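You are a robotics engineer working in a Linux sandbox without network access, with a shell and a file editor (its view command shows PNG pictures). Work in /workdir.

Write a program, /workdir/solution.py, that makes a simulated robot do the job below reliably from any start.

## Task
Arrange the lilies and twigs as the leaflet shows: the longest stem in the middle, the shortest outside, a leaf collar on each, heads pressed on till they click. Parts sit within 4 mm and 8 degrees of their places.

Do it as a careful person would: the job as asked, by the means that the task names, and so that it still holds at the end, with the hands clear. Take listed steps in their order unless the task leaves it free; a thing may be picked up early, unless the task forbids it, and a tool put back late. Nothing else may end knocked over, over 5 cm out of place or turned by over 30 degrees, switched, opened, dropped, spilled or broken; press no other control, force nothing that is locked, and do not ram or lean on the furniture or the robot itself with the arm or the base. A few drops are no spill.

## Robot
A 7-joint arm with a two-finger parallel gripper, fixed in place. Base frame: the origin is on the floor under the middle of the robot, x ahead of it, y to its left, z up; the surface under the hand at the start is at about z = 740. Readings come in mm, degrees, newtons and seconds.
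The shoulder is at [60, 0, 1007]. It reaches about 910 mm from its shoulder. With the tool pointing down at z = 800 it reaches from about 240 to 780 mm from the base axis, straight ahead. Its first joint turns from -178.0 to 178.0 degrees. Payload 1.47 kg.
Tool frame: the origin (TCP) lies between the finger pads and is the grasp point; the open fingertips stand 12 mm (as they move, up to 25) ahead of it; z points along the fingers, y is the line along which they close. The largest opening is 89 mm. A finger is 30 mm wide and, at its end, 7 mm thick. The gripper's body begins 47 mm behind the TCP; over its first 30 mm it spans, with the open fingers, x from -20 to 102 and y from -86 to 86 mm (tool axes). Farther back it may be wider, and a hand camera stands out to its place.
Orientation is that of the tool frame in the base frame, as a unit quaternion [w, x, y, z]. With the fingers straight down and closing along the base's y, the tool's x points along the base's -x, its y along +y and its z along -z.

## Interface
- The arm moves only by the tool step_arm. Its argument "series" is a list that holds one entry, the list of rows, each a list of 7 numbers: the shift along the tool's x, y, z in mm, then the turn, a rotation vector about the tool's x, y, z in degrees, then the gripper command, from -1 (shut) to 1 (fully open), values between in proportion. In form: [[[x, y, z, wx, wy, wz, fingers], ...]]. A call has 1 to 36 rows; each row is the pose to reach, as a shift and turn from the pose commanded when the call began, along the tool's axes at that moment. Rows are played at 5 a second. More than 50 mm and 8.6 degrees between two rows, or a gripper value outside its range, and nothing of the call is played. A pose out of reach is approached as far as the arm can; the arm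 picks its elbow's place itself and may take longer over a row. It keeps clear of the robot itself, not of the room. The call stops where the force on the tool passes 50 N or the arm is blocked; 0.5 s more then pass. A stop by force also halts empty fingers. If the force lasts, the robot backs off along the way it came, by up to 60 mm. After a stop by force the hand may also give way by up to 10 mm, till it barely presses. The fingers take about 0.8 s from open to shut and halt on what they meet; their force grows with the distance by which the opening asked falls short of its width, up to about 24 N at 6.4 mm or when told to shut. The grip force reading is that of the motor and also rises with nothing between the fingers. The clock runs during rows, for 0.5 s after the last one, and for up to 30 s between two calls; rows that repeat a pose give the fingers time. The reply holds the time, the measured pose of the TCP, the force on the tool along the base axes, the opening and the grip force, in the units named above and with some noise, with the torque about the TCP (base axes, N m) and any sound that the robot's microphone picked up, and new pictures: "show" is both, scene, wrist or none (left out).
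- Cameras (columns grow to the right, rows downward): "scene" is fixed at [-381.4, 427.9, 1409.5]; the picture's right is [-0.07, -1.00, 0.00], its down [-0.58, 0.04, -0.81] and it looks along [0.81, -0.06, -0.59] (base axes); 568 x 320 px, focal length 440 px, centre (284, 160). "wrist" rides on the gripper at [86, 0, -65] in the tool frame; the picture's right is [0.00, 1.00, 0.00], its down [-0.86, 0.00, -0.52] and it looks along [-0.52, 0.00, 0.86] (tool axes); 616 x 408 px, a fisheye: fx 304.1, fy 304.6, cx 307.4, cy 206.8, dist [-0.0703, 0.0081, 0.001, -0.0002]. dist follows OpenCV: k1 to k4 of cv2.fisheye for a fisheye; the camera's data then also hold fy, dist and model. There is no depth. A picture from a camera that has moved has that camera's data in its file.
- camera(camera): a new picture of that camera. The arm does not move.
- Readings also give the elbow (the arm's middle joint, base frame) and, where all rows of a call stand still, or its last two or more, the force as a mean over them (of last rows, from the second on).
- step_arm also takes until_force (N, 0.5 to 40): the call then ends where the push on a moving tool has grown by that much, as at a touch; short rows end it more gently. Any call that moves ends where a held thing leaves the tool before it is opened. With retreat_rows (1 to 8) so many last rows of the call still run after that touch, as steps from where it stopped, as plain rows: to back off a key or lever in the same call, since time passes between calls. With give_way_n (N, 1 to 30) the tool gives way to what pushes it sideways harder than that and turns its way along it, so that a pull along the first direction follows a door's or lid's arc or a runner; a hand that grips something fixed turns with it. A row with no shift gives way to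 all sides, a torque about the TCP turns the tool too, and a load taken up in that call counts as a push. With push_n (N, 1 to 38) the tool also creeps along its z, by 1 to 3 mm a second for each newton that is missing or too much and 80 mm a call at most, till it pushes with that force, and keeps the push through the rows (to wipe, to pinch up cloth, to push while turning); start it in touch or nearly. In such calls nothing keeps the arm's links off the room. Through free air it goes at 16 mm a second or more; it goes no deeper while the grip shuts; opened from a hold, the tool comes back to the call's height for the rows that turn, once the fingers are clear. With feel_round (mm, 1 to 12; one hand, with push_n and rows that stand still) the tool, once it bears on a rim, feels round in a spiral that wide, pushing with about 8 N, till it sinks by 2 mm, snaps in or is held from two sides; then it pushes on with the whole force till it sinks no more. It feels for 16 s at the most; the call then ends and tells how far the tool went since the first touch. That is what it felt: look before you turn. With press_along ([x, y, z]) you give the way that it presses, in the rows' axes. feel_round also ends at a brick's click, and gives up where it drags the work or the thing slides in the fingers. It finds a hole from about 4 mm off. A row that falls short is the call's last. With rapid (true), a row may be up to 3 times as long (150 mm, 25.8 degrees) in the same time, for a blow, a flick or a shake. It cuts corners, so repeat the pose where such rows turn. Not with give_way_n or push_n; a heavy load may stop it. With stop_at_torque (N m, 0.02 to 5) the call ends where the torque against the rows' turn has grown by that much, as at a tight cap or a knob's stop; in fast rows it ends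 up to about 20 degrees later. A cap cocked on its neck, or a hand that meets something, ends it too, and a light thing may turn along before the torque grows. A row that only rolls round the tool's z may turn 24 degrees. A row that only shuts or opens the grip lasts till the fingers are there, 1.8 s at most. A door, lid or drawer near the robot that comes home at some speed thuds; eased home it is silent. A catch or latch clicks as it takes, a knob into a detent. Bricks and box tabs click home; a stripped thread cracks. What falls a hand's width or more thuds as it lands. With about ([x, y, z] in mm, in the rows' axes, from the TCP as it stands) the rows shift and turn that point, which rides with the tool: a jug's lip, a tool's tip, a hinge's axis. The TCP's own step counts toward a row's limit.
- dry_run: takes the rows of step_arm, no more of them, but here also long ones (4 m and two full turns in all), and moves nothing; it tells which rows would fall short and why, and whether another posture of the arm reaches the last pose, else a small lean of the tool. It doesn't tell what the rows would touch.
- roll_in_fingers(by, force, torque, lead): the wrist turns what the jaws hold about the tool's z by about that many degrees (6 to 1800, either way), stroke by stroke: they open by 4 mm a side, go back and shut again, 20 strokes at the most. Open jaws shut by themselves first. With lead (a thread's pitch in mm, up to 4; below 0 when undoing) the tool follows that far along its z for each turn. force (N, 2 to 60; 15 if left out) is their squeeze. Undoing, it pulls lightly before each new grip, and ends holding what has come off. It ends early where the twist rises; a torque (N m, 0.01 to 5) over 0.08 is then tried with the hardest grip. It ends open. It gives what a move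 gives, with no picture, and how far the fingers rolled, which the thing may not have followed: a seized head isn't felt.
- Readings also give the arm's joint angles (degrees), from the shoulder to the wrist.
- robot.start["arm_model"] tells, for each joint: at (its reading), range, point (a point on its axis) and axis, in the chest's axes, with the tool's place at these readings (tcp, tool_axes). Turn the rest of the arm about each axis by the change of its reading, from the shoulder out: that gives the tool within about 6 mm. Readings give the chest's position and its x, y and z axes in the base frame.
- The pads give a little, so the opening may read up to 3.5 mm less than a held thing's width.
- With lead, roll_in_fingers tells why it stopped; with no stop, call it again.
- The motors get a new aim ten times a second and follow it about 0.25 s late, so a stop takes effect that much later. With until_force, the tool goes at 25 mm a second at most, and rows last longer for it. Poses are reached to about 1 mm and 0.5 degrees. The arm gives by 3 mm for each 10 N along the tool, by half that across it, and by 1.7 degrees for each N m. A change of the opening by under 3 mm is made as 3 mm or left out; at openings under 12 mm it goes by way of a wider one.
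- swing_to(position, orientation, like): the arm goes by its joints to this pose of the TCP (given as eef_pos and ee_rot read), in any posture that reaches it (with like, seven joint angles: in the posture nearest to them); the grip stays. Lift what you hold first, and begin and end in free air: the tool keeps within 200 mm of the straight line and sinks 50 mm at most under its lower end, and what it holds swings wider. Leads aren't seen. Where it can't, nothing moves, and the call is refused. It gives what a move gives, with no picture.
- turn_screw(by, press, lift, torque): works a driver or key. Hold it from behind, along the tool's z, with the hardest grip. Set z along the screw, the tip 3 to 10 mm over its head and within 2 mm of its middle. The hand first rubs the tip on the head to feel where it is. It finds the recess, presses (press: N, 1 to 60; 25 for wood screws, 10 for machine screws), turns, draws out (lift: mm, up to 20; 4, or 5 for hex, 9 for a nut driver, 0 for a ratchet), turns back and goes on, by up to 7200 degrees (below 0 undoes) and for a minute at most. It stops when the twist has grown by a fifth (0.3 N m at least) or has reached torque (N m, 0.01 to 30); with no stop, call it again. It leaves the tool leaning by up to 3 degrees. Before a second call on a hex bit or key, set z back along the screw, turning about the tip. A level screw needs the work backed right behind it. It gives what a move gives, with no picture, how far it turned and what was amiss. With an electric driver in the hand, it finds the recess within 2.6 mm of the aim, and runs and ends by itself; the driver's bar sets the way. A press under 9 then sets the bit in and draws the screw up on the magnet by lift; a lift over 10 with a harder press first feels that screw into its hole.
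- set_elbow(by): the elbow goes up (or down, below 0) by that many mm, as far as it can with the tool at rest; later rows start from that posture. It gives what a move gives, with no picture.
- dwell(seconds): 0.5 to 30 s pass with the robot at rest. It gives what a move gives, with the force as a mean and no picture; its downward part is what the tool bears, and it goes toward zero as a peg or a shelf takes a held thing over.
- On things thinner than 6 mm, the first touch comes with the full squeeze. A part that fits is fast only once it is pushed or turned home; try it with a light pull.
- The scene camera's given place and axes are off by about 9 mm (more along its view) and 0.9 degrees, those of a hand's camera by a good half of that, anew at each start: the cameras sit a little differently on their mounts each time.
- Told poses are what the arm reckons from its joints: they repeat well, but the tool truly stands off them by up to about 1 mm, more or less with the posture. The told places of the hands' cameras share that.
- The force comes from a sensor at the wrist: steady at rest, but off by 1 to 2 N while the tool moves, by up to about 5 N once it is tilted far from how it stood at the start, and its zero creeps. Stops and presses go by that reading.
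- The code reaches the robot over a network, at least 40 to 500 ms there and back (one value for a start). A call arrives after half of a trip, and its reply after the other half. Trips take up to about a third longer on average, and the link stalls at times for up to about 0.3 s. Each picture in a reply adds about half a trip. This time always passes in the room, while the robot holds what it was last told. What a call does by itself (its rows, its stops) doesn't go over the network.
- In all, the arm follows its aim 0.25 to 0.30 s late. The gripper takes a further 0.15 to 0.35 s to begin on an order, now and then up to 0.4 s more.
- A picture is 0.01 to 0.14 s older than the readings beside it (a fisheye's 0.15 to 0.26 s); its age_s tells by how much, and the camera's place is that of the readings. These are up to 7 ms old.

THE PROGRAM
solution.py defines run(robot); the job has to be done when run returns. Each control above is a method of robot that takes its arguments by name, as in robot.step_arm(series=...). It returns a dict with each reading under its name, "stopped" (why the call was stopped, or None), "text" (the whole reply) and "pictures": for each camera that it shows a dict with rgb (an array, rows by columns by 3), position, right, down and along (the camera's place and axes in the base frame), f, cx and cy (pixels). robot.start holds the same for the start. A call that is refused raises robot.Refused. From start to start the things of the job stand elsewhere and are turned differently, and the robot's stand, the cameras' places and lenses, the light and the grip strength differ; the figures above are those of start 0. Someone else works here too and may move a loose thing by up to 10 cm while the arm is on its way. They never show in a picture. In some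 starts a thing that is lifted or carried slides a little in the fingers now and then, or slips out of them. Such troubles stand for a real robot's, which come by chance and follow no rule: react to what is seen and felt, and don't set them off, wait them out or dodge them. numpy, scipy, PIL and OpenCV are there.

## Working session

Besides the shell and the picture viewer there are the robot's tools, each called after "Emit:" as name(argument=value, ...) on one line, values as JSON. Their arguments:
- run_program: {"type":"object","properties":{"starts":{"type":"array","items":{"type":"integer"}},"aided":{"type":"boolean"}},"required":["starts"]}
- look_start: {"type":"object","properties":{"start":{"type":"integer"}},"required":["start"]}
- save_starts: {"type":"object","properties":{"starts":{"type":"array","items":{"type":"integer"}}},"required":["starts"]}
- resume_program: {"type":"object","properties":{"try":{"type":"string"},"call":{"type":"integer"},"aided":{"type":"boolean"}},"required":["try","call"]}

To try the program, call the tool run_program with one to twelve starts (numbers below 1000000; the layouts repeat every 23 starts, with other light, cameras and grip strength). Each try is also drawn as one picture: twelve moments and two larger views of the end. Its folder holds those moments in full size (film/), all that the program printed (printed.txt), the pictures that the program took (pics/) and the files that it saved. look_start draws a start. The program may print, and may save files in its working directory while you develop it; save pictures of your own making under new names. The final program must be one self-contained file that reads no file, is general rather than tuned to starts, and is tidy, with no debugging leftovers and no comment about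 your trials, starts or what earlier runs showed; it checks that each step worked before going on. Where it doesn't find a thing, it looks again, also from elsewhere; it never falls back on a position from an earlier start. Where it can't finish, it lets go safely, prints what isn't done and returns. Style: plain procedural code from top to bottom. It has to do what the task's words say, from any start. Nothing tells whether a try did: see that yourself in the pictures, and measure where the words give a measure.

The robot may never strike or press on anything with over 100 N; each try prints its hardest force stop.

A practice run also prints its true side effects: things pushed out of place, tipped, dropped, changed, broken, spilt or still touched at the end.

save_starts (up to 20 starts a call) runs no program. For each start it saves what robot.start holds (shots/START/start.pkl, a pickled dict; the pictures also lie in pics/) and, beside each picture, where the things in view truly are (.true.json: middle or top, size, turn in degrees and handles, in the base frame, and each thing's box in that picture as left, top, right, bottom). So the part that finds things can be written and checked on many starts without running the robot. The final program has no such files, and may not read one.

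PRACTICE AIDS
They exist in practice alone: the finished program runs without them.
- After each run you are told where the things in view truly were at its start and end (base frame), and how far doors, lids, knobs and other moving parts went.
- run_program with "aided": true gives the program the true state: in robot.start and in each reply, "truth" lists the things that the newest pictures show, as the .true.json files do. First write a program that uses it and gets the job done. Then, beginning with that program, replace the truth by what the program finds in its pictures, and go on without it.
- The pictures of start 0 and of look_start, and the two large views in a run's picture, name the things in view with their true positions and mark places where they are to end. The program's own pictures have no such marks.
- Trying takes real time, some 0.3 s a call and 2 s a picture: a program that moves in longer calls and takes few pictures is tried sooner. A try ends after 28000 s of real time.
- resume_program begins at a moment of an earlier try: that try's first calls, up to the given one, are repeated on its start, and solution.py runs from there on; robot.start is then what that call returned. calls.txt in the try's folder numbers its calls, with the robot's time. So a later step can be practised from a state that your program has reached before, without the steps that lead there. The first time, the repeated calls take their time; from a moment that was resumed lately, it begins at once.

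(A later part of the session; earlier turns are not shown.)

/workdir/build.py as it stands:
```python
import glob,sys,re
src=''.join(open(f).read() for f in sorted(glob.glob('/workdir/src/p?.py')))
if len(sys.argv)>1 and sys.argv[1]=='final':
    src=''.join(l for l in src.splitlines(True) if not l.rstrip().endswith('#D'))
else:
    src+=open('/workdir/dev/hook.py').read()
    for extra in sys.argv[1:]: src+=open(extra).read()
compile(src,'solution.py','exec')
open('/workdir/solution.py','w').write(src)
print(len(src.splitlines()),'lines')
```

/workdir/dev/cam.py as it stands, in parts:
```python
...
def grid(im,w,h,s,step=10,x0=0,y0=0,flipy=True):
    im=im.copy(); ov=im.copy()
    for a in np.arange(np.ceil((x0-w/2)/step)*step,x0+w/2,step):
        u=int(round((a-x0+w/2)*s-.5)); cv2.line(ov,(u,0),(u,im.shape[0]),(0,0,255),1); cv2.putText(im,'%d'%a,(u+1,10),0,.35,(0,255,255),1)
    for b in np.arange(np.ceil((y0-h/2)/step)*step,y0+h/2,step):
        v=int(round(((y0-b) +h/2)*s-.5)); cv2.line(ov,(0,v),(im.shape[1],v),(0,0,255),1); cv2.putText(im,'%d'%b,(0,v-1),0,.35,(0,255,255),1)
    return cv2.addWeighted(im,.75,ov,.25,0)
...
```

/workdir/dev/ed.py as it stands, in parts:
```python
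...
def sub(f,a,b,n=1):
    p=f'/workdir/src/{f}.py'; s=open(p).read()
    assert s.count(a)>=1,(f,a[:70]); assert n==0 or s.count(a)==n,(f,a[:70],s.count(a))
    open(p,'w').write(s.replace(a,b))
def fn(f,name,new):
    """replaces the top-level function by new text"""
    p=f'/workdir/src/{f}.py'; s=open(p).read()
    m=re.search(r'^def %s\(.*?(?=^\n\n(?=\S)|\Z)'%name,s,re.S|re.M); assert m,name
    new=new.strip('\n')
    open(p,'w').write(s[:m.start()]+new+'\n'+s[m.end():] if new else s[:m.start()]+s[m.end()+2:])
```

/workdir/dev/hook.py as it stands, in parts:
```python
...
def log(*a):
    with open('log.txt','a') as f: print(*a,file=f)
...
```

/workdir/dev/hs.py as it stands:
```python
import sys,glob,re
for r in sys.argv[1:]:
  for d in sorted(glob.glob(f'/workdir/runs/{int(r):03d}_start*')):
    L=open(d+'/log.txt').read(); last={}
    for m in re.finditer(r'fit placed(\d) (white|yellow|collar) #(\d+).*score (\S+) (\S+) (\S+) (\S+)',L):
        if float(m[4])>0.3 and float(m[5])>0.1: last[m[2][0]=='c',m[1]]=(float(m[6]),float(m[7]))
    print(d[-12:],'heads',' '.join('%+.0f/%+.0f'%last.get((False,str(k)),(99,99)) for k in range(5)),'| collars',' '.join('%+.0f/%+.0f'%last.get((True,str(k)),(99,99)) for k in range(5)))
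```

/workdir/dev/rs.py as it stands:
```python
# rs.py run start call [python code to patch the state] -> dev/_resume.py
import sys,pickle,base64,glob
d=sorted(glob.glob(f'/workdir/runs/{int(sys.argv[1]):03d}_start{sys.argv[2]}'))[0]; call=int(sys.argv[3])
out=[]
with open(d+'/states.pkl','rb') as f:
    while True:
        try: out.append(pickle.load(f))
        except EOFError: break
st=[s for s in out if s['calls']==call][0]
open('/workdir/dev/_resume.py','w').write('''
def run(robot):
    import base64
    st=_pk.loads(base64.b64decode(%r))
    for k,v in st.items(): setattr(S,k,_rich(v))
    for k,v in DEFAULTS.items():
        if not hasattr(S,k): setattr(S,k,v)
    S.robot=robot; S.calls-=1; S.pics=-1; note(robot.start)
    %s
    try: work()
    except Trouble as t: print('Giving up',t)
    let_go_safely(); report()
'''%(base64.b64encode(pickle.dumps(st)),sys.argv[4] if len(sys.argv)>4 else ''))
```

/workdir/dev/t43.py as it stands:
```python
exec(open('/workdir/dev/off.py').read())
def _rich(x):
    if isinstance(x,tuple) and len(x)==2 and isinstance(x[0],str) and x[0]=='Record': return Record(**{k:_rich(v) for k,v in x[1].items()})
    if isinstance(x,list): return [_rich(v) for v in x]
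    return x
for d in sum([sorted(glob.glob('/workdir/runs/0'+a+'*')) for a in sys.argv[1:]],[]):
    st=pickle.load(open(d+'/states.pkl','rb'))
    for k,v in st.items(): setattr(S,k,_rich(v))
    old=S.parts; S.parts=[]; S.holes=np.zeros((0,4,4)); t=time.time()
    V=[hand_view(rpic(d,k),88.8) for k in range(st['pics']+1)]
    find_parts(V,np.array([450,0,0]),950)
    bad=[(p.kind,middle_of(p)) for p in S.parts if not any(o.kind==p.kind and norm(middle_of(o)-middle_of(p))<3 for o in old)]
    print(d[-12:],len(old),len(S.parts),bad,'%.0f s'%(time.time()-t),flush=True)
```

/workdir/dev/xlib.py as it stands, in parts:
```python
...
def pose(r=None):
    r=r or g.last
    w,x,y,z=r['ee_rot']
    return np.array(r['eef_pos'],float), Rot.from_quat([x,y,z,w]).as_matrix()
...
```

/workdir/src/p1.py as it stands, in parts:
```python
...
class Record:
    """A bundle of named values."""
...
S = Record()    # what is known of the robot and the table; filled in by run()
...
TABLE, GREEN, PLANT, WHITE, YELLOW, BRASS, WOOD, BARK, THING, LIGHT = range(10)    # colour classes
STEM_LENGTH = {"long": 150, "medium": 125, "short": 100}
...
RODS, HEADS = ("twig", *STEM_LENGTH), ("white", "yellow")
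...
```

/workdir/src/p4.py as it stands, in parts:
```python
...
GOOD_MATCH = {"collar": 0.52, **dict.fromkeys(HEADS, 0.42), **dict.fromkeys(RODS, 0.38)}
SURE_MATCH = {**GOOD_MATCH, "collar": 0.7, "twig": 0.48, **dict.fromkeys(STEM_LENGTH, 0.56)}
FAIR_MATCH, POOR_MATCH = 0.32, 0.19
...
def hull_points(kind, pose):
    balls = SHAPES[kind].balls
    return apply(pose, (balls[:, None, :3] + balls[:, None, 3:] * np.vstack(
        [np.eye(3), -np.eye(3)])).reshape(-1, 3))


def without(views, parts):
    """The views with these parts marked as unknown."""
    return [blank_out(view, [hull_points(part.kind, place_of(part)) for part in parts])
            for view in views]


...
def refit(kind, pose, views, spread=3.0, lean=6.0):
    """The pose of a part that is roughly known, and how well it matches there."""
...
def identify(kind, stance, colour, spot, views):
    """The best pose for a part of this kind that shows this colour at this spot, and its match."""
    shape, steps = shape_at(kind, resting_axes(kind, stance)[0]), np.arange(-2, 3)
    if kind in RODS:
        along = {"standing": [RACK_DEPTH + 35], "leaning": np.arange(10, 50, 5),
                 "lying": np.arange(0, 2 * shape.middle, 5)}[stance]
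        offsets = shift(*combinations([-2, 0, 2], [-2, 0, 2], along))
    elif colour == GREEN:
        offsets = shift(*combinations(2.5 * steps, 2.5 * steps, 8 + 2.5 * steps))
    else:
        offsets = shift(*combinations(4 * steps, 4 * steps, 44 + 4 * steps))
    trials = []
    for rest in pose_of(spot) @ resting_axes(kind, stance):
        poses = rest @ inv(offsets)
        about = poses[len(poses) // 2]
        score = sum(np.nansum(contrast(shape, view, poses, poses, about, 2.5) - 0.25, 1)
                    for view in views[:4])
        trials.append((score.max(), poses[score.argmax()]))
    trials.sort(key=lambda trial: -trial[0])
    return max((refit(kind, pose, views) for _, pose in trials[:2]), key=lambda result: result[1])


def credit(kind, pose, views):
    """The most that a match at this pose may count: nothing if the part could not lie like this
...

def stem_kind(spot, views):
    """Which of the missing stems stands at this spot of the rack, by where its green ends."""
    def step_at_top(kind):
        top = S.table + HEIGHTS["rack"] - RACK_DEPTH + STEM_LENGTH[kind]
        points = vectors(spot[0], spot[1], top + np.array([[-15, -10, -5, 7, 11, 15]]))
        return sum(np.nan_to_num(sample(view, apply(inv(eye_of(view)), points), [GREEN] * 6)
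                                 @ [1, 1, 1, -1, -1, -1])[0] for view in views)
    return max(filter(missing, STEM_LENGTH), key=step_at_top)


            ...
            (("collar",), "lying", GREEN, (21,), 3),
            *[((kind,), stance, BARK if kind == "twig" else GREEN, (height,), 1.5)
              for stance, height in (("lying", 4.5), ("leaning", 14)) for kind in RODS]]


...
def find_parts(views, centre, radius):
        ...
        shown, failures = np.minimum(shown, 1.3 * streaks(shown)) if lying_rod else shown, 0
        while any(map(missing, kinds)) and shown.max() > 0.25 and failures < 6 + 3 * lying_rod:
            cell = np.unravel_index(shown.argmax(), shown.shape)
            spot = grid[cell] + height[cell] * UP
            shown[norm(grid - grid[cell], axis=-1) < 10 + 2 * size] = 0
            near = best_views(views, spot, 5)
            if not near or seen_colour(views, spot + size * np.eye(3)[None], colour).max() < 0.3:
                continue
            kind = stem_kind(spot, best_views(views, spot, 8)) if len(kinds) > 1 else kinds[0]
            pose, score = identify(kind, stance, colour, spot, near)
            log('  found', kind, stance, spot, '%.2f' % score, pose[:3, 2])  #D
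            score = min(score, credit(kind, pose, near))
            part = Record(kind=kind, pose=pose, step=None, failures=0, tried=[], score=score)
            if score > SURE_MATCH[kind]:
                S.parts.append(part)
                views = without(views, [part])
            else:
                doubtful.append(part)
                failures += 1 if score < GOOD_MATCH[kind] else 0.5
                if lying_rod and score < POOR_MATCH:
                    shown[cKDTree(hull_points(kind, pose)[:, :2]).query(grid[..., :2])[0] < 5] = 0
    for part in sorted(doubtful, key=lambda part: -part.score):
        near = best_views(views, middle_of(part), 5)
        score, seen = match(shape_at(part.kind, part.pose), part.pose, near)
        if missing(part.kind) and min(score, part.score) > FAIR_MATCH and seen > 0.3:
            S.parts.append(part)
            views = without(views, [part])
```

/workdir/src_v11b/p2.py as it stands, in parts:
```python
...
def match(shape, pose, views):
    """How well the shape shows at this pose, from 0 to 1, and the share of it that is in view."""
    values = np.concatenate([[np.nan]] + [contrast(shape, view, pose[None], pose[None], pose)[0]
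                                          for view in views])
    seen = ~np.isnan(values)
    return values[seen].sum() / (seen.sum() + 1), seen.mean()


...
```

```bash
cd /workdir && python - <<'EOF'
exec(open('/workdir/dev/ed.py').read())
fn('p4','stem_kind','')
sub('p4','''    """The best pose for a part of this kind that shows this colour at this spot, and its match."""''','''    """A part of this kind, in the pose that best explains this colour at this spot."""''')
sub('p4','''    return max((refit(kind, pose, views) for _, pose in trials[:2]), key=lambda result: result[1])
''','''    pose, score = max((refit(kind, pose, views) for _, pose in trials[:2]), key=lambda r: r[1])
    log('  found', kind, stance, spot, '%.2f' % score, pose[:3, 2])  #D
    return Record(kind=kind, pose=pose, step=None, failures=0, tried=[],
                  score=min(score, credit(kind, pose, views)))
''')
sub('p4','''            *[((kind,), stance, BARK if kind == "twig" else GREEN, (height,), 1.5)
              for stance, height in (("lying", 4.5), ("leaning", 14)) for kind in RODS]]
''','''            (("twig",), "lying", BARK, (5,), 1.5),
            (tuple(STEM_LENGTH), "lying", GREEN, (4,), 1.5),
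            (("twig",), "leaning", BARK, (14,), 1.5),
            (tuple(STEM_LENGTH), "leaning", GREEN, (14,), 1.5)]
''')
s=open('src/p4.py').read()
a=s.index('            kind = stem_kind('); b=s.index('    for part in sorted(doubtful')
s=s[:a]+'''            part = max((identify(kind, stance, colour, spot, near)
                        for kind in filter(missing, kinds)), key=lambda part: part.score)
            if part.score > SURE_MATCH[part.kind]:
                S.parts.append(part)
                views = without(views, [part])
                continue
            doubtful.append(part)
            failures += 1 if part.score < GOOD_MATCH[part.kind] else 0.5
            if lying_rod and part.score < POOR_MATCH:
                covered = cKDTree(hull_points(part.kind, part.pose)[:, :2])
                shown[covered.query(grid[..., :2])[0] < 5] = 0
'''+s[b:]
open('src/p4.py','w').write(s)
EOF
sed -i "s/    print(d\[-12:\],len(old),len(S.parts),bad,/    print(d[-12:],len(old),len(S.parts),bad,[k for k in NAMES if missing(k)],/" dev/t43.py
python build.py; python dev/lint.py | grep -v "unused local"; (python dev/t43.py 36 34 > /tmp/a.txt 2>&1 &) ; python dev/t43.py 37 35; sleep 5; cat /tmp/a.txt
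```

```text
2779 lines
unused ['DEFAULTS', 'log_grasps', 'run', 'stem_shape']
037_start186 19 19 [] [] 40 s
037_start188 19 19 [] [] 47 s
037_start189 19 19 [] [] 41 s
037_start190 19 19 [] [] 22 s
037_start191 19 19 [] [] 39 s
037_start205 18 18 [] ['white'] 44 s
035_start136 18 18 [('twig', array([176.42, 711.93, 850.97]))] ['white'] 103 s
035_start140 19 19 [] [] 43 s
035_start148 19 18 [] ['yellow'] 22 s
035_start153 19 19 [] [] 23 s
035_start154 19 19 [] [] 29 s
035_start155 19 19 [] [] 20 s
036_start161 19 19 [] [] 18 s
036_start162 19 19 [] [] 35 s
036_start164 19 19 [] [] 19 s
036_start169 19 19 [] [] 39 s
036_start174 19 19 [] [] 21 s
036_start182 19 19 [] [] 26 s
034_start117 18 18 [] ['yellow'] 47 s
034_start118 19 19 [] [] 22 s
034_start125 19 19 [] [] 21 s
034_start131 19 19 [] [] 29 s
034_start136 19 19 [] [] 27 s
/034_start73 18 18 [] ['white'] 61 s
```

```bash
cd /workdir && python dev/rs.py 37 190 224 "_n=next_step; globals()['next_step']=lambda: _n() if _n()<7 else len(STEPS)" && python build.py dev/_resume.py; ls runs | tail -3
```

```text
2791 lines
037_start190
037_start191
037_start205
```

Emit:
resume_program(try="037_start190", call=224)

```text
start 190: the program ran to its end; ended at 745 s after 41 calls; force stops 0; side effects: none; picture: runs/038_start190/film.png
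truly, at the start (base frame, mm): wooden flower stand middle [445.0, 390.0, 773.0], turned -41.0 degrees; short green stem middle [86.0, 549.0, 796.0], turned -54.0 degrees; green leaf collar middle [308.0, 327.0, 755.0], turned 114.0 degrees; medium green stem middle [134.0, 585.0, 808.0], turned -54.0 degrees; green leaf collar middle [537.0, 181.0, 767.0], turned -148.0 degrees; long green stem middle [169.0, 536.0, 821.0], turned -54.0 degrees; green leaf collar middle [562.0, 425.0, 755.0], turned 143.0 degrees; medium green stem middle [157.0, 453.0, 808.0], turned -54.0 degrees; green leaf collar middle [414.0, 143.0, 755.0], turned 2.0 degrees; short green stem middle [121.0, 501.0, 796.0], turned -54.0 degrees; green leaf collar middle [802.0, 278.0, 755.0], turned -151.0 degrees; brown willow twig middle [205.0, 616.0, 852.0], turned -54.0 degrees; brown willow twig middle [259.0, 544.0, 852.0], turned -54.0 degrees; brown willow twig middle [269.0, 663.0, 852.0], turned -54.0 degrees; brown willow twig middle [323.0, 591.0, 852.0], turned -54.0 degrees; white lily head middle [579.0, 81.0, 767.0], turned 44.0 degrees
truly, at the end (base frame, mm): wooden flower stand middle [445.0, 390.0, 773.0], turned -41.0 degrees; short green stem middle [86.0, 549.0, 796.0], turned -54.0 degrees; green leaf collar middle [308.0, 327.0, 755.0], turned 114.0 degrees; medium green stem middle [484.0, 326.0, 840.0], turned -52.0 degrees; green leaf collar middle [537.0, 181.0, 767.0], turned -148.0 degrees; long green stem middle [430.0, 373.0, 853.0], turned -80.0 degrees; green leaf collar middle [620.0, 141.0, 767.0], turned -168.0 degrees; medium green stem middle [377.0, 420.0, 840.0], turned -80.0 degrees; green leaf collar middle [414.0, 143.0, 755.0], turned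 2.0 degrees; short green stem middle [121.0, 501.0, 796.0], turned -54.0 degrees; green leaf collar middle [802.0, 278.0, 755.0], turned -151.0 degrees; brown willow twig middle [505.0, 397.0, 883.0], turned -8.0 degrees; brown willow twig middle [386.0, 500.0, 882.0], turned -63.0 degrees; brown willow twig middle [562.0, 346.0, 882.0], turned -78.0 degrees; brown willow twig middle [444.0, 450.0, 883.0], turned -4.0 degrees; white lily head middle [-20.0, 679.0, 755.0], turned -76.0 degrees
Not done: the short stem at socket 1.
Not done: the short stem at socket 5.
Not done: the leaf collar at socket 1.
Not done: the leaf collar at socket 5.
Not done: the leaf collar at socket 2.
Not done: the leaf collar at socket 4.
Not done: the leaf collar at socket 3.
Not done: the white head at socket 1.
Not done: the white head at socket 5.
Not done: the yellow head at socket 2.
Not done: the yellow head at socket 4.
Not done: the white head at socket 3.
```

```bash
cd /workdir && grep -v "placed" runs/038_start190/log.txt | cut -c1-140 | head -24; python build.py; rm -rf src_v12; cp -r src src_v12
```

```text
  call 224 stopped in row 7: the held thing left the tool; the commanded pose is now the measured one []
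=== step 6 [('medium', 3, 0)] call 224 t 621 real 199
  found medium standing [269.4 540.2 811. ] 0.34 [ 0. -0.  1.]
  found medium standing [257.4 546.2 811. ] 0.34 [0. 0. 1.]
  found medium standing [284.4 522.2 811. ] 0.20 [0. 0. 1.]
  found medium lying [269.4 531.2 780. ] 0.19 [ 0.6 -0.8  0. ]
  found medium lying [242.4 546.2 780. ] 0.26 [-0.9  0.2 -0.3]
  found medium lying [278.4 504.2 744. ] 0.21 [-0.5  0.8  0.3]
  found medium leaning [260.4 543.2 790. ] 0.81 [ 0.3 -0.   1. ]
plan medium [274.1 541.1 829.9] n 1 (array([97.,  6.,  0.,  0.,  0.]), '12+5', array([59.3, 29.4, -0.4, 79.4, 15.9, 78.1, 19.6]))
  fit part medium #237 p7 d [-1.2 -0.4  0.9 -0.3  0.5  0. ] score 0.77 
plan medium [273.7 541.1 830.9] n 1 (array([97.,  6.,  0.,  0.,  0.]), '14+5', array([59.1, 30. , -0.4, 78.3, 16.2, 79. , 19.5]))
  fit part medium #240 p8 d [-0.2 -0.3 -0.1 -0.1  0.1 -0. ] score 0.77 
plan medium [273.6 541.  830.9] n 1 (array([97.,  6.,  0.,  0.,  0.]), '12+5', array([59. , 30.3, -0.4, 77.9, 16.3, 79.3, 19.4]))
gap 6.0 6 [-0.8  0.2 -0.4  0.2 -0.4  0.3]
  fit load medium #250 p10 d [-0.6 -0.6  0.4 -0.3 -0.1  0. ] score 0.76 0.77 
  fit stand stand #250 p10 d [ 0.8 -0.   0.   0.   0.   0.1] score 0.26 0.25 2.00 
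  fit load medium #253 p12 d [-0.3 -0.   0.4  0.  -0.3 -0. ] score 0.77 0.77 
  fit stand stand #253 p12 d [ 0.2  0.1  0.   0.   0.  -0. ] score 0.25 0.25 4.00 
  socket 3 [ 0.4 -0.  -0. ] 0.39 1.00
engage [-0.6  0. ] True height -0.1 of 27.5 [-0.7, -0.1, 2.8]
  fit stand stand #259 p14 d [-0.5 -0.4  0.   0.   0.   0. ] score 0.25 0.25 2.00 
=== step 19 [] call 259 t 727 real 258
tries [0, 0, 0, 0, 0, 0, 1, 0, 0, 0, 0, 0, 0, 0, 0, 0, 0, 0, 0, 1]
2779 lines
```

Emit:
run_program(starts=[193,194,195,196,198,199])

```text
start 193: the program ran to its end; ended at 1684 s after 676 calls; force stops 0; side effects: none; picture: runs/039_start193/film.png
truly, at the start (base frame, mm): wooden flower stand middle [388.0, -160.0, 773.0], turned -116.0 degrees; short green stem middle [423.0, 175.0, 796.0], turned -90.0 degrees; green leaf collar middle [218.0, -497.0, 755.0], turned 154.0 degrees; medium green stem middle [483.0, 175.0, 808.0], turned -90.0 degrees; green leaf collar middle [320.0, -600.0, 767.0], turned -84.0 degrees; long green stem middle [483.0, 115.0, 821.0], turned -90.0 degrees; green leaf collar middle [609.0, -503.0, 755.0], turned -55.0 degrees; medium green stem middle [423.0, 55.0, 808.0], turned -90.0 degrees; green leaf collar middle [616.0, -159.0, 755.0], turned 102.0 degrees; short green stem middle [423.0, 115.0, 796.0], turned -90.0 degrees; green leaf collar middle [407.0, -375.0, 767.0], turned -162.0 degrees; brown willow twig middle [559.0, 158.0, 852.0], turned -90.0 degrees; brown willow twig middle [560.0, 68.0, 852.0], turned -90.0 degrees; brown willow twig middle [639.0, 159.0, 852.0], turned -90.0 degrees; brown willow twig middle [639.0, 69.0, 852.0], turned -90.0 degrees; white lily head middle [528.0, -563.0, 766.0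], turned 94.0 degrees
truly, at the end (base frame, mm): wooden flower stand middle [388.0, -160.0, 773.0], turned -116.0 degrees; green leaf collar middle [305.0, -278.0, 840.0], turned 12.0 degrees; green leaf collar middle [430.0, -23.0, 840.0], turned 119.0 degrees; long green stem middle [367.0, -150.0, 853.0], turned -129.0 degrees; green leaf collar middle [366.0, -150.0, 891.0], turned 144.0 degrees; green leaf collar middle [401.0, -83.0, 866.0], turned 176.0 degrees; green leaf collar middle [335.0, -219.0, 866.0], turned -52.0 degrees; brown willow twig middle [376.0, -285.0, 882.0], turned -85.0 degrees; brown willow twig middle [445.0, -145.0, 883.0], turned -60.0 degrees; brown willow twig middle [409.0, -216.0, 883.0], turned -74.0 degrees; brown willow twig middle [478.0, -74.0, 882.0], turned -47.0 degrees; white lily head middle [300.0, -289.0, 895.0], turned -178.0 degrees; yellow lily head middle [331.0, -225.0, 921.0], turned 123.0 degrees; white lily head middle [435.0, -12.0, 895.0], turned -58.0 degrees; yellow lily head middle [403.0, -76.0, 921.0], turned 119.0 degrees; white lily head middle [366.0, -150.0, 947.0], turned 125.0 degrees
All twigs, stems, collars and heads are in place.

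start 194: the program ran to its end; ended at 1843 s after 583 calls; force stops 0; side effects: none; picture: runs/039_start194/film.png
truly, at the start (base frame, mm): wooden flower stand middle [449.0, 233.0, 773.0], turned 167.0 degrees; short green stem middle [421.0, 576.0, 796.0], turned -104.0 degrees; green leaf collar middle [526.0, -145.0, 767.0], turned 119.0 degrees; medium green stem middle [479.0, 562.0, 808.0], turned -104.0 degrees; green leaf collar middle [611.0, 86.0, 755.0], turned -145.0 degrees; long green stem middle [465.0, 504.0, 821.0], turned -104.0 degrees; green leaf collar middle [529.0, -29.0, 767.0], turned -105.0 degrees; medium green stem middle [392.0, 460.0, 808.0], turned -104.0 degrees; green leaf collar middle [441.0, -1.0, 767.0], turned -125.0 degrees; short green stem middle [407.0, 518.0, 796.0], turned -104.0 degrees; green leaf collar middle [468.0, 111.0, 755.0], turned -14.0 degrees; brown willow twig middle [549.0, 528.0, 852.0], turned -104.0 degrees; brown willow twig middle [528.0, 441.0, 852.0], turned -104.0 degrees; brown willow twig middle [626.0, 510.0, 852.0], turned -104.0 degrees; brown willow twig middle [605.0, 422.0, 852.0], turned -104.0 degrees; white lily head middle [526.0, -272.0, 756.0], turned 128.0 degrees
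truly, at the end (base frame, mm): wooden flower stand middle [449.0, 233.0, 773.0], turned 167.0 degrees; green leaf collar middle [592.0, 223.0, 840.0], turned -134.0 degrees; medium green stem middle [384.0, 272.0, 840.0], turned 154.0 degrees; green leaf collar middle [315.0, 287.0, 840.0], turned 112.0 degrees; long green stem middle [454.0, 255.0, 853.0], turned -86.0 degrees; green leaf collar middle [528.0, 238.0, 866.0], turned -77.0 degrees; green leaf collar middle [380.0, 273.0, 866.0], turned -128.0 degrees; green leaf collar middle [454.0, 255.0, 891.0], turned -114.0 degrees; brown willow twig middle [400.0, 199.0, 883.0], turned 164.0 degrees; brown willow twig middle [553.0, 164.0, 882.0], turned 173.0 degrees; brown willow twig middle [325.0, 217.0, 882.0], turned 162.0 degrees; brown willow twig middle [476.0, 181.0, 883.0], turned 160.0 degrees; white lily head middle [304.0, 291.0, 895.0], turned 48.0 degrees; yellow lily head middle [534.0, 237.0, 921.0], turned 168.0 degrees; white lily head middle [604.0, 221.0, 895.0], turned 48.0 degrees; yellow lily head middle [373.0, 274.0, 921.0], turned -134.0 degrees
All twigs, stems, collars and heads are in place.

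start 195: the program ran to its end; ended at 1750 s after 571 calls; force stops 0; side effects: none; picture: runs/039_start195/film.png
truly, at the start (base frame, mm): wooden flower stand middle [529.0, -153.0, 773.0], turned -101.0 degrees; short green stem middle [350.0, 273.0, 796.0], turned -97.0 degrees; green leaf collar middle [346.0, -223.0, 755.0], turned 147.0 degrees; medium green stem middle [410.0, 266.0, 808.0], turned -97.0 degrees; green leaf collar middle [362.0, -148.0, 755.0], turned 24.0 degrees; long green stem middle [402.0, 206.0, 821.0], turned -97.0 degrees; green leaf collar middle [374.0, -312.0, 755.0], turned 28.0 degrees; medium green stem middle [335.0, 154.0, 808.0], turned -97.0 degrees; green leaf collar middle [344.0, -400.0, 767.0], turned -122.0 degrees; short green stem middle [343.0, 214.0, 796.0], turned -97.0 degrees; green leaf collar middle [436.0, -479.0, 767.0], turned 165.0 degrees; brown willow twig middle [483.0, 240.0, 852.0], turned -97.0 degrees; brown willow twig middle [472.0, 151.0, 852.0], turned -97.0 degrees; brown willow twig middle [562.0, 230.0, 852.0], turned -97.0 degrees; brown willow twig middle [551.0, 141.0, 852.0], turned -97.0 degrees; white lily head middle [660.0, -542.0, 755.0], turned -165.0 degrees
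truly, at the end (base frame, mm): wooden flower stand middle [529.0, -153.0, 773.0], turned -101.0 degrees; green leaf collar middle [492.0, -222.0, 866.0], turned -35.0 degrees; medium green stem middle [521.0, -78.0, 840.0], turned -138.0 degrees; green leaf collar middle [521.0, -74.0, 866.0], turned -166.0 degrees; long green stem middle [507.0, -148.0, 853.0], turned -139.0 degrees; green leaf collar middle [479.0, -288.0, 840.0], turned 19.0 degrees; medium green stem middle [493.0, -219.0, 840.0], turned -136.0 degrees; green leaf collar middle [506.0, -148.0, 891.0], turned -22.0 degrees; short green stem middle [479.0, -284.0, 827.0], turned 22.0 degrees; green leaf collar middle [536.0, -9.0, 840.0], turned -44.0 degrees; brown willow twig middle [549.0, -276.0, 882.0], turned -69.0 degrees; brown willow twig middle [565.0, -200.0, 883.0], turned -54.0 degrees; brown willow twig middle [581.0, -123.0, 883.0], turned -51.0 degrees; brown willow twig middle [595.0, -47.0, 882.0], turned -40.0 degrees; white lily head middle [476.0, -299.0, 895.0], turned 79.0 degrees; yellow lily head middle [523.0, -67.0, 921.0], turned 78.0 degrees
All twigs, stems, collars and heads are in place.

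start 196: the program ran to its end; ended at 1688 s after 589 calls; force stops 0; side effects: none; picture: runs/039_start196/film.png
truly, at the start (base frame, mm): wooden flower stand middle [500.0, 193.0, 773.0], turned -93.0 degrees; short green stem middle [354.0, 525.0, 796.0], turned -71.0 degrees; green leaf collar middle [374.0, 184.0, 755.0], turned 146.0 degrees; medium green stem middle [411.0, 544.0, 808.0], turned -71.0 degrees; green leaf collar middle [441.0, -358.0, 755.0], turned 157.0 degrees; long green stem middle [430.0, 487.0, 821.0], turned -71.0 degrees; green leaf collar middle [485.0, -135.0, 767.0], turned -94.0 degrees; medium green stem middle [393.0, 411.0, 808.0], turned -71.0 degrees; green leaf collar middle [659.0, -220.0, 755.0], turned 103.0 degrees; short green stem middle [374.0, 468.0, 796.0], turned -71.0 degrees; green leaf collar middle [602.0, 99.0, 755.0], turned 113.0 degrees; brown willow twig middle [489.0, 553.0, 852.0], turned -71.0 degrees; brown willow twig middle [518.0, 467.0, 852.0], turned -71.0 degrees; brown willow twig middle [564.0, 578.0, 852.0], turned -71.0 degrees; brown willow twig middle [593.0, 493.0, 852.0], turned -71.0 degrees; white lily head middle [534.0, -243.0, 767.0], turned -59.0 degrees
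truly, at the end (base frame, mm): wooden flower stand middle [500.0, 193.0, 773.0], turned -93.0 degrees; green leaf collar middle [473.0, 118.0, 866.0], turned -28.0 degrees; medium green stem middle [483.0, 265.0, 840.0], turned -78.0 degrees; green leaf collar middle [470.0, 52.0, 840.0], turned 30.0 degrees; green leaf collar middle [486.0, 336.0, 840.0], turned 142.0 degrees; medium green stem middle [474.0, 122.0, 840.0], turned -59.0 degrees; green leaf collar middle [484.0, 269.0, 866.0], turned -161.0 degrees; green leaf collar middle [479.0, 194.0, 891.0], turned -11.0 degrees; brown willow twig middle [547.0, 230.0, 883.0], turned 8.0 degrees; brown willow twig middle [551.0, 307.0, 882.0], turned -49.0 degrees; brown willow twig middle [537.0, 73.0, 882.0], turned 98.0 degrees; brown willow twig middle [542.0, 149.0, 883.0], turned 91.0 degrees; white lily head middle [487.0, 348.0, 895.0], turned 26.0 degrees; yellow lily head middle [485.0, 275.0, 921.0], turned -96.0 degrees; white lily head middle [469.0, 40.0, 895.0], turned 87.0 degrees; yellow lily head middle [472.0, 112.0, 921.0], turned 88.0 degrees
All twigs, stems, collars and heads are in place.

start 198: the program ran to its end; ended at 1551 s after 551 calls; force stops 0; side effects: none; picture: runs/039_start198/film.png
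truly, at the start (base frame, mm): wooden flower stand middle [384.0, 385.0, 773.0], turned -41.0 degrees; short green stem middle [97.0, 625.0, 796.0], turned -40.0 degrees; green leaf collar middle [378.0, 227.0, 755.0], turned -8.0 degrees; medium green stem middle [136.0, 671.0, 808.0], turned -40.0 degrees; green leaf collar middle [585.0, 344.0, 755.0], turned -41.0 degrees; long green stem middle [182.0, 632.0, 821.0], turned -40.0 degrees; green leaf collar middle [525.0, 439.0, 755.0], turned -52.0 degrees; medium green stem middle [189.0, 548.0, 808.0], turned -40.0 degrees; green leaf collar middle [721.0, -1.0, 755.0], turned -129.0 degrees; short green stem middle [143.0, 586.0, 796.0], turned -40.0 degrees; green leaf collar middle [458.0, 43.0, 755.0], turned 124.0 degrees; brown willow twig middle [198.0, 718.0, 852.0], turned -40.0 degrees; brown willow twig middle [267.0, 661.0, 852.0], turned -40.0 degrees; brown willow twig middle [249.0, 779.0, 852.0], turned -40.0 degrees; brown willow twig middle [318.0, 721.0, 852.0], turned -40.0 degrees; white lily head middle [688.0, 185.0, 767.0], turned -113.0 degrees
truly, at the end (base frame, mm): wooden flower stand middle [384.0, 385.0, 773.0], turned -41.0 degrees; green leaf collar middle [477.0, 275.0, 840.0], turned -95.0 degrees; medium green stem middle [424.0, 321.0, 840.0], turned -75.0 degrees; green leaf collar middle [427.0, 319.0, 866.0], turned -153.0 degrees; long green stem middle [369.0, 368.0, 853.0], turned -66.0 degrees; green leaf collar middle [369.0, 368.0, 891.0], turned -141.0 degrees; medium green stem middle [316.0, 415.0, 840.0], turned -66.0 degrees; green leaf collar middle [262.0, 462.0, 840.0], turned 11.0 degrees; green leaf collar middle [312.0, 418.0, 866.0], turned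 73.0 degrees; brown willow twig middle [443.0, 394.0, 883.0], turned 67.0 degrees; brown willow twig middle [325.0, 495.0, 882.0], turned 69.0 degrees; brown willow twig middle [501.0, 341.0, 882.0], turned 40.0 degrees; brown willow twig middle [383.0, 445.0, 883.0], turned 66.0 degrees; white lily head middle [254.0, 470.0, 895.0], turned 76.0 degrees; yellow lily head middle [307.0, 423.0, 921.0], turned -162.0 degrees; white lily head middle [486.0, 267.0, 895.0], turned 81.0 degrees
All twigs, stems, collars and heads are in place.

start 199: the program ran to its end; ended at 1910 s after 679 calls; force stops 0; side effects: none; picture: runs/039_start199/film.png
truly, at the start (base frame, mm): wooden flower stand middle [386.0, -147.0, 773.0], turned -147.0 degrees; short green stem middle [258.0, 174.0, 796.0], turned -87.0 degrees; green leaf collar middle [480.0, -656.0, 755.0], turned 79.0 degrees; medium green stem middle [318.0, 176.0, 808.0], turned -87.0 degrees; green leaf collar middle [345.0, -387.0, 767.0], turned 11.0 degrees; long green stem middle [321.0, 116.0, 821.0], turned -87.0 degrees; green leaf collar middle [512.0, -480.0, 767.0], turned 177.0 degrees; medium green stem middle [263.0, 54.0, 808.0], turned -87.0 degrees; green leaf collar middle [463.0, -341.0, 767.0], turned 161.0 degrees; short green stem middle [261.0, 114.0, 796.0], turned -87.0 degrees; green leaf collar middle [353.0, -587.0, 755.0], turned 88.0 degrees; brown willow twig middle [395.0, 163.0, 852.0], turned -87.0 degrees; brown willow twig middle [399.0, 73.0, 852.0], turned -87.0 degrees; brown willow twig middle [474.0, 166.0, 852.0], turned -87.0 degrees; brown willow twig middle [478.0, 76.0, 852.0], turned -87.0 degrees; white lily head middle [255.0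, -479.0, 762.0], turned -137.0 degrees
truly, at the end (base frame, mm): wooden flower stand middle [386.0, -147.0, 773.0], turned -147.0 degrees; short green stem middle [490.0, -53.0, 827.0], turned -52.0 degrees; green leaf collar middle [310.0, -169.0, 866.0], turned 83.0 degrees; medium green stem middle [434.0, -89.0, 840.0], turned -55.0 degrees; green leaf collar middle [254.0, -206.0, 840.0], turned 157.0 degrees; long green stem middle [374.0, -127.0, 853.0], turned -176.0 degrees; green leaf collar middle [437.0, -87.0, 866.0], turned -31.0 degrees; medium green stem middle [313.0, -167.0, 840.0], turned -129.0 degrees; green leaf collar middle [493.0, -51.0, 840.0], turned -91.0 degrees; green leaf collar middle [374.0, -128.0, 891.0], turned -69.0 degrees; brown willow twig middle [375.0, -207.0, 883.0], turned -88.0 degrees; brown willow twig middle [311.0, -247.0, 882.0], turned -97.0 degrees; brown willow twig middle [444.0, -163.0, 883.0], turned -57.0 degrees; brown willow twig middle [508.0, -120.0, 882.0], turned -57.0 degrees; white lily head middle [244.0, -212.0, 895.0], turned 154.0 degrees; yellow lily head middle [443.0, -84.0, 921.0], turned -30.0 degrees
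Not done: the leaf collar at socket 4 sits askew.
```

```bash
cd /workdir; python dev/hs.py 39; for s in 193 194 195 196 198 199; do echo $s; grep -n -e TROUBLE -e "^tries" -e "swing not free" -e thud runs/039_start$s/log.txt | cut -c1-160; done; grep -n -e "placed3 collar" -e "nudge" -e "=== step 1[2-9]" -e TROUBLE runs/039_start199/log.txt | cut -c1-150
```

```text
039_start193 heads +0/-3 -1/-4 +0/+2 -1/-1 -2/-2 | collars -0/-1 -0/-2 -1/+1 -1/-1 -1/+5
039_start194 heads -0/+0 -2/+1 +2/-1 -0/-3 +2/-0 | collars +0/+2 -0/+1 -1/-1 +0/-1 -1/+1
039_start195 heads +2/+3 -1/+1 +2/+1 -0/-1 +3/-1 | collars +1/+2 +0/+0 +1/-0 +1/+0 +2/-2
039_start196 heads +2/+1 +0/-3 +2/+1 +1/+2 +1/-0 | collars +1/-2 +1/-2 +0/+2 +1/-0 +2/-0
039_start198 heads +2/-2 +1/+1 +1/+0 -0/+3 +1/+3 | collars +0/-5 -0/-1 -0/+1 -0/+2 +2/+3
039_start199 heads +1/+1 -1/-2 +0/+1 -1/-29 +1/+2 | collars -2/+0 -2/+1 -1/-2 +1/-14 -2/+1
193
306:TROUBLE the head has turned in the fingers 
438:tries [2, 1, 1, 1, 1, 1, 1, 1, 1, 1, 1, 1, 1, 1, 3, 2, 1, 1, 2, 1]
194
400:tries [1, 1, 1, 1, 1, 1, 1, 1, 1, 1, 1, 1, 1, 1, 1, 1, 1, 2, 1, 1]
195
398:tries [1, 1, 1, 1, 1, 1, 1, 1, 1, 1, 1, 1, 1, 1, 1, 1, 1, 2, 1, 1]
196
359:TROUBLE the yellow head has been moved 
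410:tries [1, 1, 1, 1, 1, 1, 1, 1, 1, 1, 1, 1, 1, 1, 1, 1, 1, 2, 1, 1]
198
399:tries [1, 1, 1, 1, 1, 1, 1, 1, 1, 1, 1, 1, 1, 1, 1, 1, 1, 1, 1, 1]
199
338:TROUBLE the head has turned in the fingers 
346:TROUBLE the yellow head has been moved 
430:TROUBLE a leaf collar sits askew and cannot be reached 
433:TROUBLE a leaf collar sits askew and cannot be reached 
436:TROUBLE a leaf collar sits askew and cannot be reached 
439:TROUBLE a leaf collar sits askew and cannot be reached 
442:TROUBLE a leaf collar sits askew and cannot be reached 
463:tries [2, 1, 1, 1, 1, 1, 1, 1, 1, 1, 1, 1, 1, 1, 1, 1, 4, 1, 2, 7]
247:=== step 12 [('collar', 3, 65)] call 335 t 979 real 795
265:  fit placed3 collar #363 p136 d [-0.4  0.1  0.4 -0.2 -0.1 -0.2] score 0.90 0.38 0.40 -0.12 
266:=== step 13 [('collar', 2, 80)] call 363 t 1060 real 858
284:=== step 14 [('white', 0, 0)] call 392 t 1143 real 912
304:=== step 15 [('white', 4, 0)] call 418 t 1212 real 964
324:=== step 16 [('yellow', 1, 0)] call 446 t 1292 real 1015
338:TROUBLE the head has turned in the fingers 
339:=== step 16 [('yellow', 1, 0)] call 466 t 1346 real 1049
341:=== step 16 [('yellow', 1, 0)] call 477 t 1373 real 1064
346:TROUBLE the yellow head has been moved 
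347:=== step 16 [('yellow', 1, 0)] call 483 t 1388 real 1074
366:=== step 17 [('yellow', 3, 0)] call 510 t 1459 real 1121
383:=== step 18 [('white', 2, 0)] call 541 t 1541 real 1172
392:=== step 18 [('white', 2, 0)] call 567 t 1614 real 1211
409:=== step 19 [] call 594 t 1678 real 1256
417:  fit placed3 collar #601 p210 d [  0.9   0.2  -1.7  -0.1   0.3 -14.8] score 0.92 0.28 -1.28 -14.90 
418:  fit placed3 collar #610 p214 d [ 0.4 -0.2  2.9  0.1  0.3  0.2] score 0.93 0.25 1.57 -14.74 
428:=== step 19 [] call 631 t 1773 real 1303
429:nudge plan 14.7 2 0 44 300 35 180 lag 9.4 doubt 1.6 cost 53+inf
430:TROUBLE a leaf collar sits askew and cannot be reached 
431:=== step 19 [] call 632 t 1776 real 1309
432:nudge plan 14.7 2 0 44 300 35 180 lag 9.4 doubt 1.6 cost 53+inf
433:TROUBLE a leaf collar sits askew and cannot be reached 
434:=== step 19 [] call 634 t 1786 real 1316
435:nudge plan 14.7 2 0 44 300 35 180 lag 9.4 doubt 1.6 cost 53+inf
436:TROUBLE a leaf collar sits askew and cannot be reached 
437:=== step 19 [] call 636 t 1795 real 1324
438:nudge plan 14.7 2 0 44 300 35 180 lag 9.4 doubt 1.6 cost 53+inf
439:TROUBLE a leaf collar sits askew and cannot be reached 
440:=== step 19 [] call 638 t 1804 real 1330
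441:nudge plan 14.7 2 0 44 300 35 180 lag 9.4 doubt 1.6 cost 53+inf
442:TROUBLE a leaf collar sits askew and cannot be reached 
443:=== step 19 [] call 640 t 1813 real 1338
452:  fit placed3 collar #651 p222 d [-0.4  0.1 -2.8 -0.1 -0.5 -0.9] score 0.91 0.25 -1.20 -15.67 
453:  fit placed3 collar #660 p226 d [ 0.2  0.   2.  -0.   0.2  1.3] score 0.93 0.25 0.84 -14.35 
```

```bash
cd /workdir && ls && sed -n 355,420p runs/039_start199/log.txt | cut -c1-260
```

```text
build.py
dev
fz
lg
mont.py
pics
runs
shots
sm
solution.py
src
src_v1
src_v10
src_v11
src_v11b
src_v12
src_v2
src_v3
src_v4
src_v5
src_v6
src_v7
src_v8
src_v9
start0
tab.py
v
  fit load yellow #499 p179 d [-0.5  0.1 -1.1 -0.4  1.4  0.9] score 0.70 0.68 
  fit stand stand #499 p179 d [-0.1 -0.3  0.   0.   0.  -0.1] score 0.17 0.16 0.88 
  fit placed1 medium #499 p179 d [ 0.1  0.1  0.   0.3 -0.7 -0. ] score 0.93 0.26 
  fit load yellow #502 p181 d [-0.8  0.1  0.1 -0.1 -1.3  0.9] score 0.74 0.67 
  fit stand stand #502 p181 d [-0.1  0.1  0.   0.   0.   0. ] score 0.18 0.15 2.18 
  fit placed1 medium #502 p181 d [-0.2 -0.4 -0.  -0.3  0.3 -0. ] score 0.89 0.28 
engage [-0.9  0. ] False height 1.3 of 12.5 [2.6, -0.5, 0.6]
  call 505 None ['heard: snap']
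press True True height -1.5 [4.6, 0.8, 16.9]
  fit stand stand #510 p183 d [ 0.6 -0.   0.   0.   0.   0. ] score 0.18 0.17 1.66 
  fit placed1 yellow #510 p183 d [ 0.3  0.3 -0.7 -0.3  0.5 -2.9] score 0.61 0.73 -0.68 -3.01 
=== step 17 [('yellow', 3, 0)] call 510 t 1459 real 1121
plan yellow [ 586.1 -488.8  753.3] n 2 (array([ 61.5,  56. , -55. ,   0. ,   0. ]), '46+30', array([-25. ,  64.8, -17.7,  41.9,  -4.8,  75. ,  97. ]))
  fit part yellow #517 p185 d [-0.2  1.   0.4  0.3  0.5 -1.8] score 0.81 
plan yellow [ 585.7 -488.1  753.8] n 2 (array([ 61.5,  56. , -55. ,   0. ,   0. ]), '37+30', array([-30. ,  59.9,  -3.3,  49.3, -19.5,  71.4, 104.1]))
untwist [-18.   68.3 -38.3  41.6  15.1  75.9  90.6] [-30.   59.9  -3.3  49.3 -19.5  71.4 104.1]
  fit part yellow #520 p186 d [ 0.2 -0.3 -0.1 -0.4 -0.8  0.5] score 0.79 
plan yellow [ 585.8 -488.3  753.9] n 2 (array([ 61.5,  56. , -55. ,   0. ,   0. ]), '36+30', array([-30.5,  60.5,  -3.2,  47.7, -18.6,  72.4, 102.9]))
gap 56.0 56 [-0.   0.8  0.1  0.3  0.1 -0.1]
  fit load yellow #529 p188 d [-1.2 -0.1 -0.9  0.6  2.6  0.2] score 0.74 0.65 
  fit placed3 medium #529 p188 d [ 0.6 -0.1 -0.   0.6  0.   0. ] score 0.93 0.10 
  fit load yellow #532 p190 d [-0.8 -0.  -0.1 -0.  -0.4  0. ] score 0.74 0.68 
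  fit placed3 medium #532 p190 d [ 0.9 -1.   0.   0.3 -0.2  0. ] score 0.92 0.15 
engage [-0.9  0. ] False height 2.8 of 12.5 [2.3, -0.3, 1.1]
press True False height -3.4 [1.1, -1.6, 11.0]
  call 536 None ['heard: snap']
press True True height -4.8 [0.5, -2.8, 16.4]
  fit placed3 yellow #541 p192 d [  0.2  -0.8  -0.8   0.4   0.3 -12.4] score 0.61 0.78 -0.78 -12.29 
=== step 18 [('white', 2, 0)] call 541 t 1541 real 1172
plan white [ 281.7 -569.3  760.4] n 1 (array([ 61.5,  56. , -75. ,   0. ,   0. ]), '104+16', array([-64.8,  62.3, -14.9,  40.9,  18. ,  90.5, 146.9]))
plan white [ 281.7 -569.3  760.4] n 2 (array([ 61.5,  56. , -90. ,   0. ,   0. ]), '44+28', array([-74.3,  39.2,   1.7,  82.6,  13.6,  58.3, 143.3]))
  fit part white #549 p194 d [-0.9  1.4 -0.4  0.6  0.1 -2.8] score 0.81 
plan white [ 281.5 -568.8  761.6] n 1 (array([ 61.5,  56. , -90. ,   0. ,   0. ]), '49+28', array([-72.9,  37.7,   1.4,  84.9,  11. ,  56. , 146.2]))
  fit part white #552 p195 d [-0.2  0.1 -0.1  0.  -0.1  0.1] score 0.81 
plan white [ 281.3 -568.7  761.9] n 1 (array([ 61.5,  56. , -90. ,   0. ,   0. ]), '45+28', array([-73. ,  37.7,   1.4,  84.9,  11.1,  56. , 146.1]))
gap 56.0 56 [-0.5  0.2  0.6  0.3  0.1 -0. ]
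  fit load white #562 p197 d [ 0.1  0.4  0.1 -0.7  1.6  0.4] score 0.73 0.72 
=== step 18 [('white', 2, 0)] call 567 t 1614 real 1211
plan white [401.  321.1 753.5] n 1 (array([ 61.5,  56. , -65. ,   0. ,   0. ]), '46+12', array([ 43.8,  -1.3,   0.2, 143.6,  -1.4,  29.5,   6.6]))
  fit part white #571 p199 d [-1.6  1.3 -0.6 -0.   0.8 -1.3] score 0.76 
plan white [402.1 321.3 755. ] n 1 (array([ 61.5,  56. , -65. ,   0. ,   0. ]), '50+12', array([ 43.4,  -1.7,  -0.2, 144.3,   1.4,  28.6,   3.6]))
  fit part white #574 p200 d [-0.1  0.2  0.   0.1  0.2 -0.1] score 0.74 
plan white [402.2 321.3 755. ] n 1 (array([ 61.5,  56. , -65. ,   0. ,   0. ]), '48+12', array([ 43.4,  -1.9,  -0.2, 144.6,   1.6,  28.2,   3.4]))
gap 56.0 56 [ 0.1 -0.1  0.5  0.1  0.3 -0. ]
  fit load white #582 p202 d [-1.6  0.5 -0.8 -0.7  3.3  0.2] score 0.52 0.49 
  fit placed2 long #582 p202 d [-0.  -0.  -0.  -0.3  0.3 -0. ] score 0.91 0.08 
  fit load white #585 p204 d [-0.1 -0.  -0.   0.   0.2 -0.2] score 0.53 0.51 
  fit placed2 long #585 p204 d [ 0.3  0.3  0.  -0.1  0.4 -0. ] score 0.91 0.15 
engage [-0.9  0. ] False height 1.6 of 12.5 [3.3, -0.5, 0.8]
  call 588 None ['heard: snap']
press True True height -1.6 [3.4, -0.3, 17.5]
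upright [-0.4 -0.3  0. ]
  fit stand stand #594 p206 d [0.3 0.3 0.  0.  0.  0. ] score 0.23 0.22 0.81 
  fit placed2 white #594 p206 d [-0.7  0.5 -0.2 -0.3 -0.4  0.3] score 0.47 0.85 -0.20 0.14 
=== step 19 [] call 594 t 1678 real 1256
  fit placed5 twig #601 p210 d [ 0.5  0.   0.  -0.3  0.5  0. ] score 0.61 0.92 
  fit placed6 twig #601 p210 d [ 0.3 -0.2  0.   0.2  0.5 -0. ] score 0.48 0.93 
  fit placed7 twig #601 p210 d [ 0.5  0.6  0.   0.1  0.7 -0. ] score 0.50 0.80 
  fit placed8 twig #601 p210 d [ 0.1  0.5 -0.  -0.4  0.9 -0. ] score 0.64 0.62 
  fit placed0 collar #601 p210 d [-0.   0.5 -1.   0.2  0.5  1.3] score 0.91 0.23 -1.46 0.32 
  fit placed4 collar #601 p210 d [-0.2  0.6 -1.7 -0.5  0.9  1.1] score 0.84 0.18 -2.15 0.88 
  fit placed1 collar #601 p210 d [-0.5 -1.1 -1.4  0.6 -0.7  0.8] score 0.93 0.23 -1.14 0.81 
  fit placed3 collar #601 p210 d [  0.9   0.2  -1.7  -0.1   0.3 -14.8] score 0.92 0.28 -1.28 -14.90 
  fit placed3 collar #610 p214 d [ 0.4 -0.2  2.9  0.1  0.3  0.2] score 0.93 0.25 1.57 -14.74 
  fit placed2 collar #610 p214 d [-0.5  0.7 -1.  -0.4 -0.2 -0.2] score 0.92 0.26 -0.81 -2.15 
  fit placed0 white #610 p214 d [-0.9  0.7  1.1 -0.1 -0.6 -0.8] score 0.68 0.63 0.74 0.59 
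```

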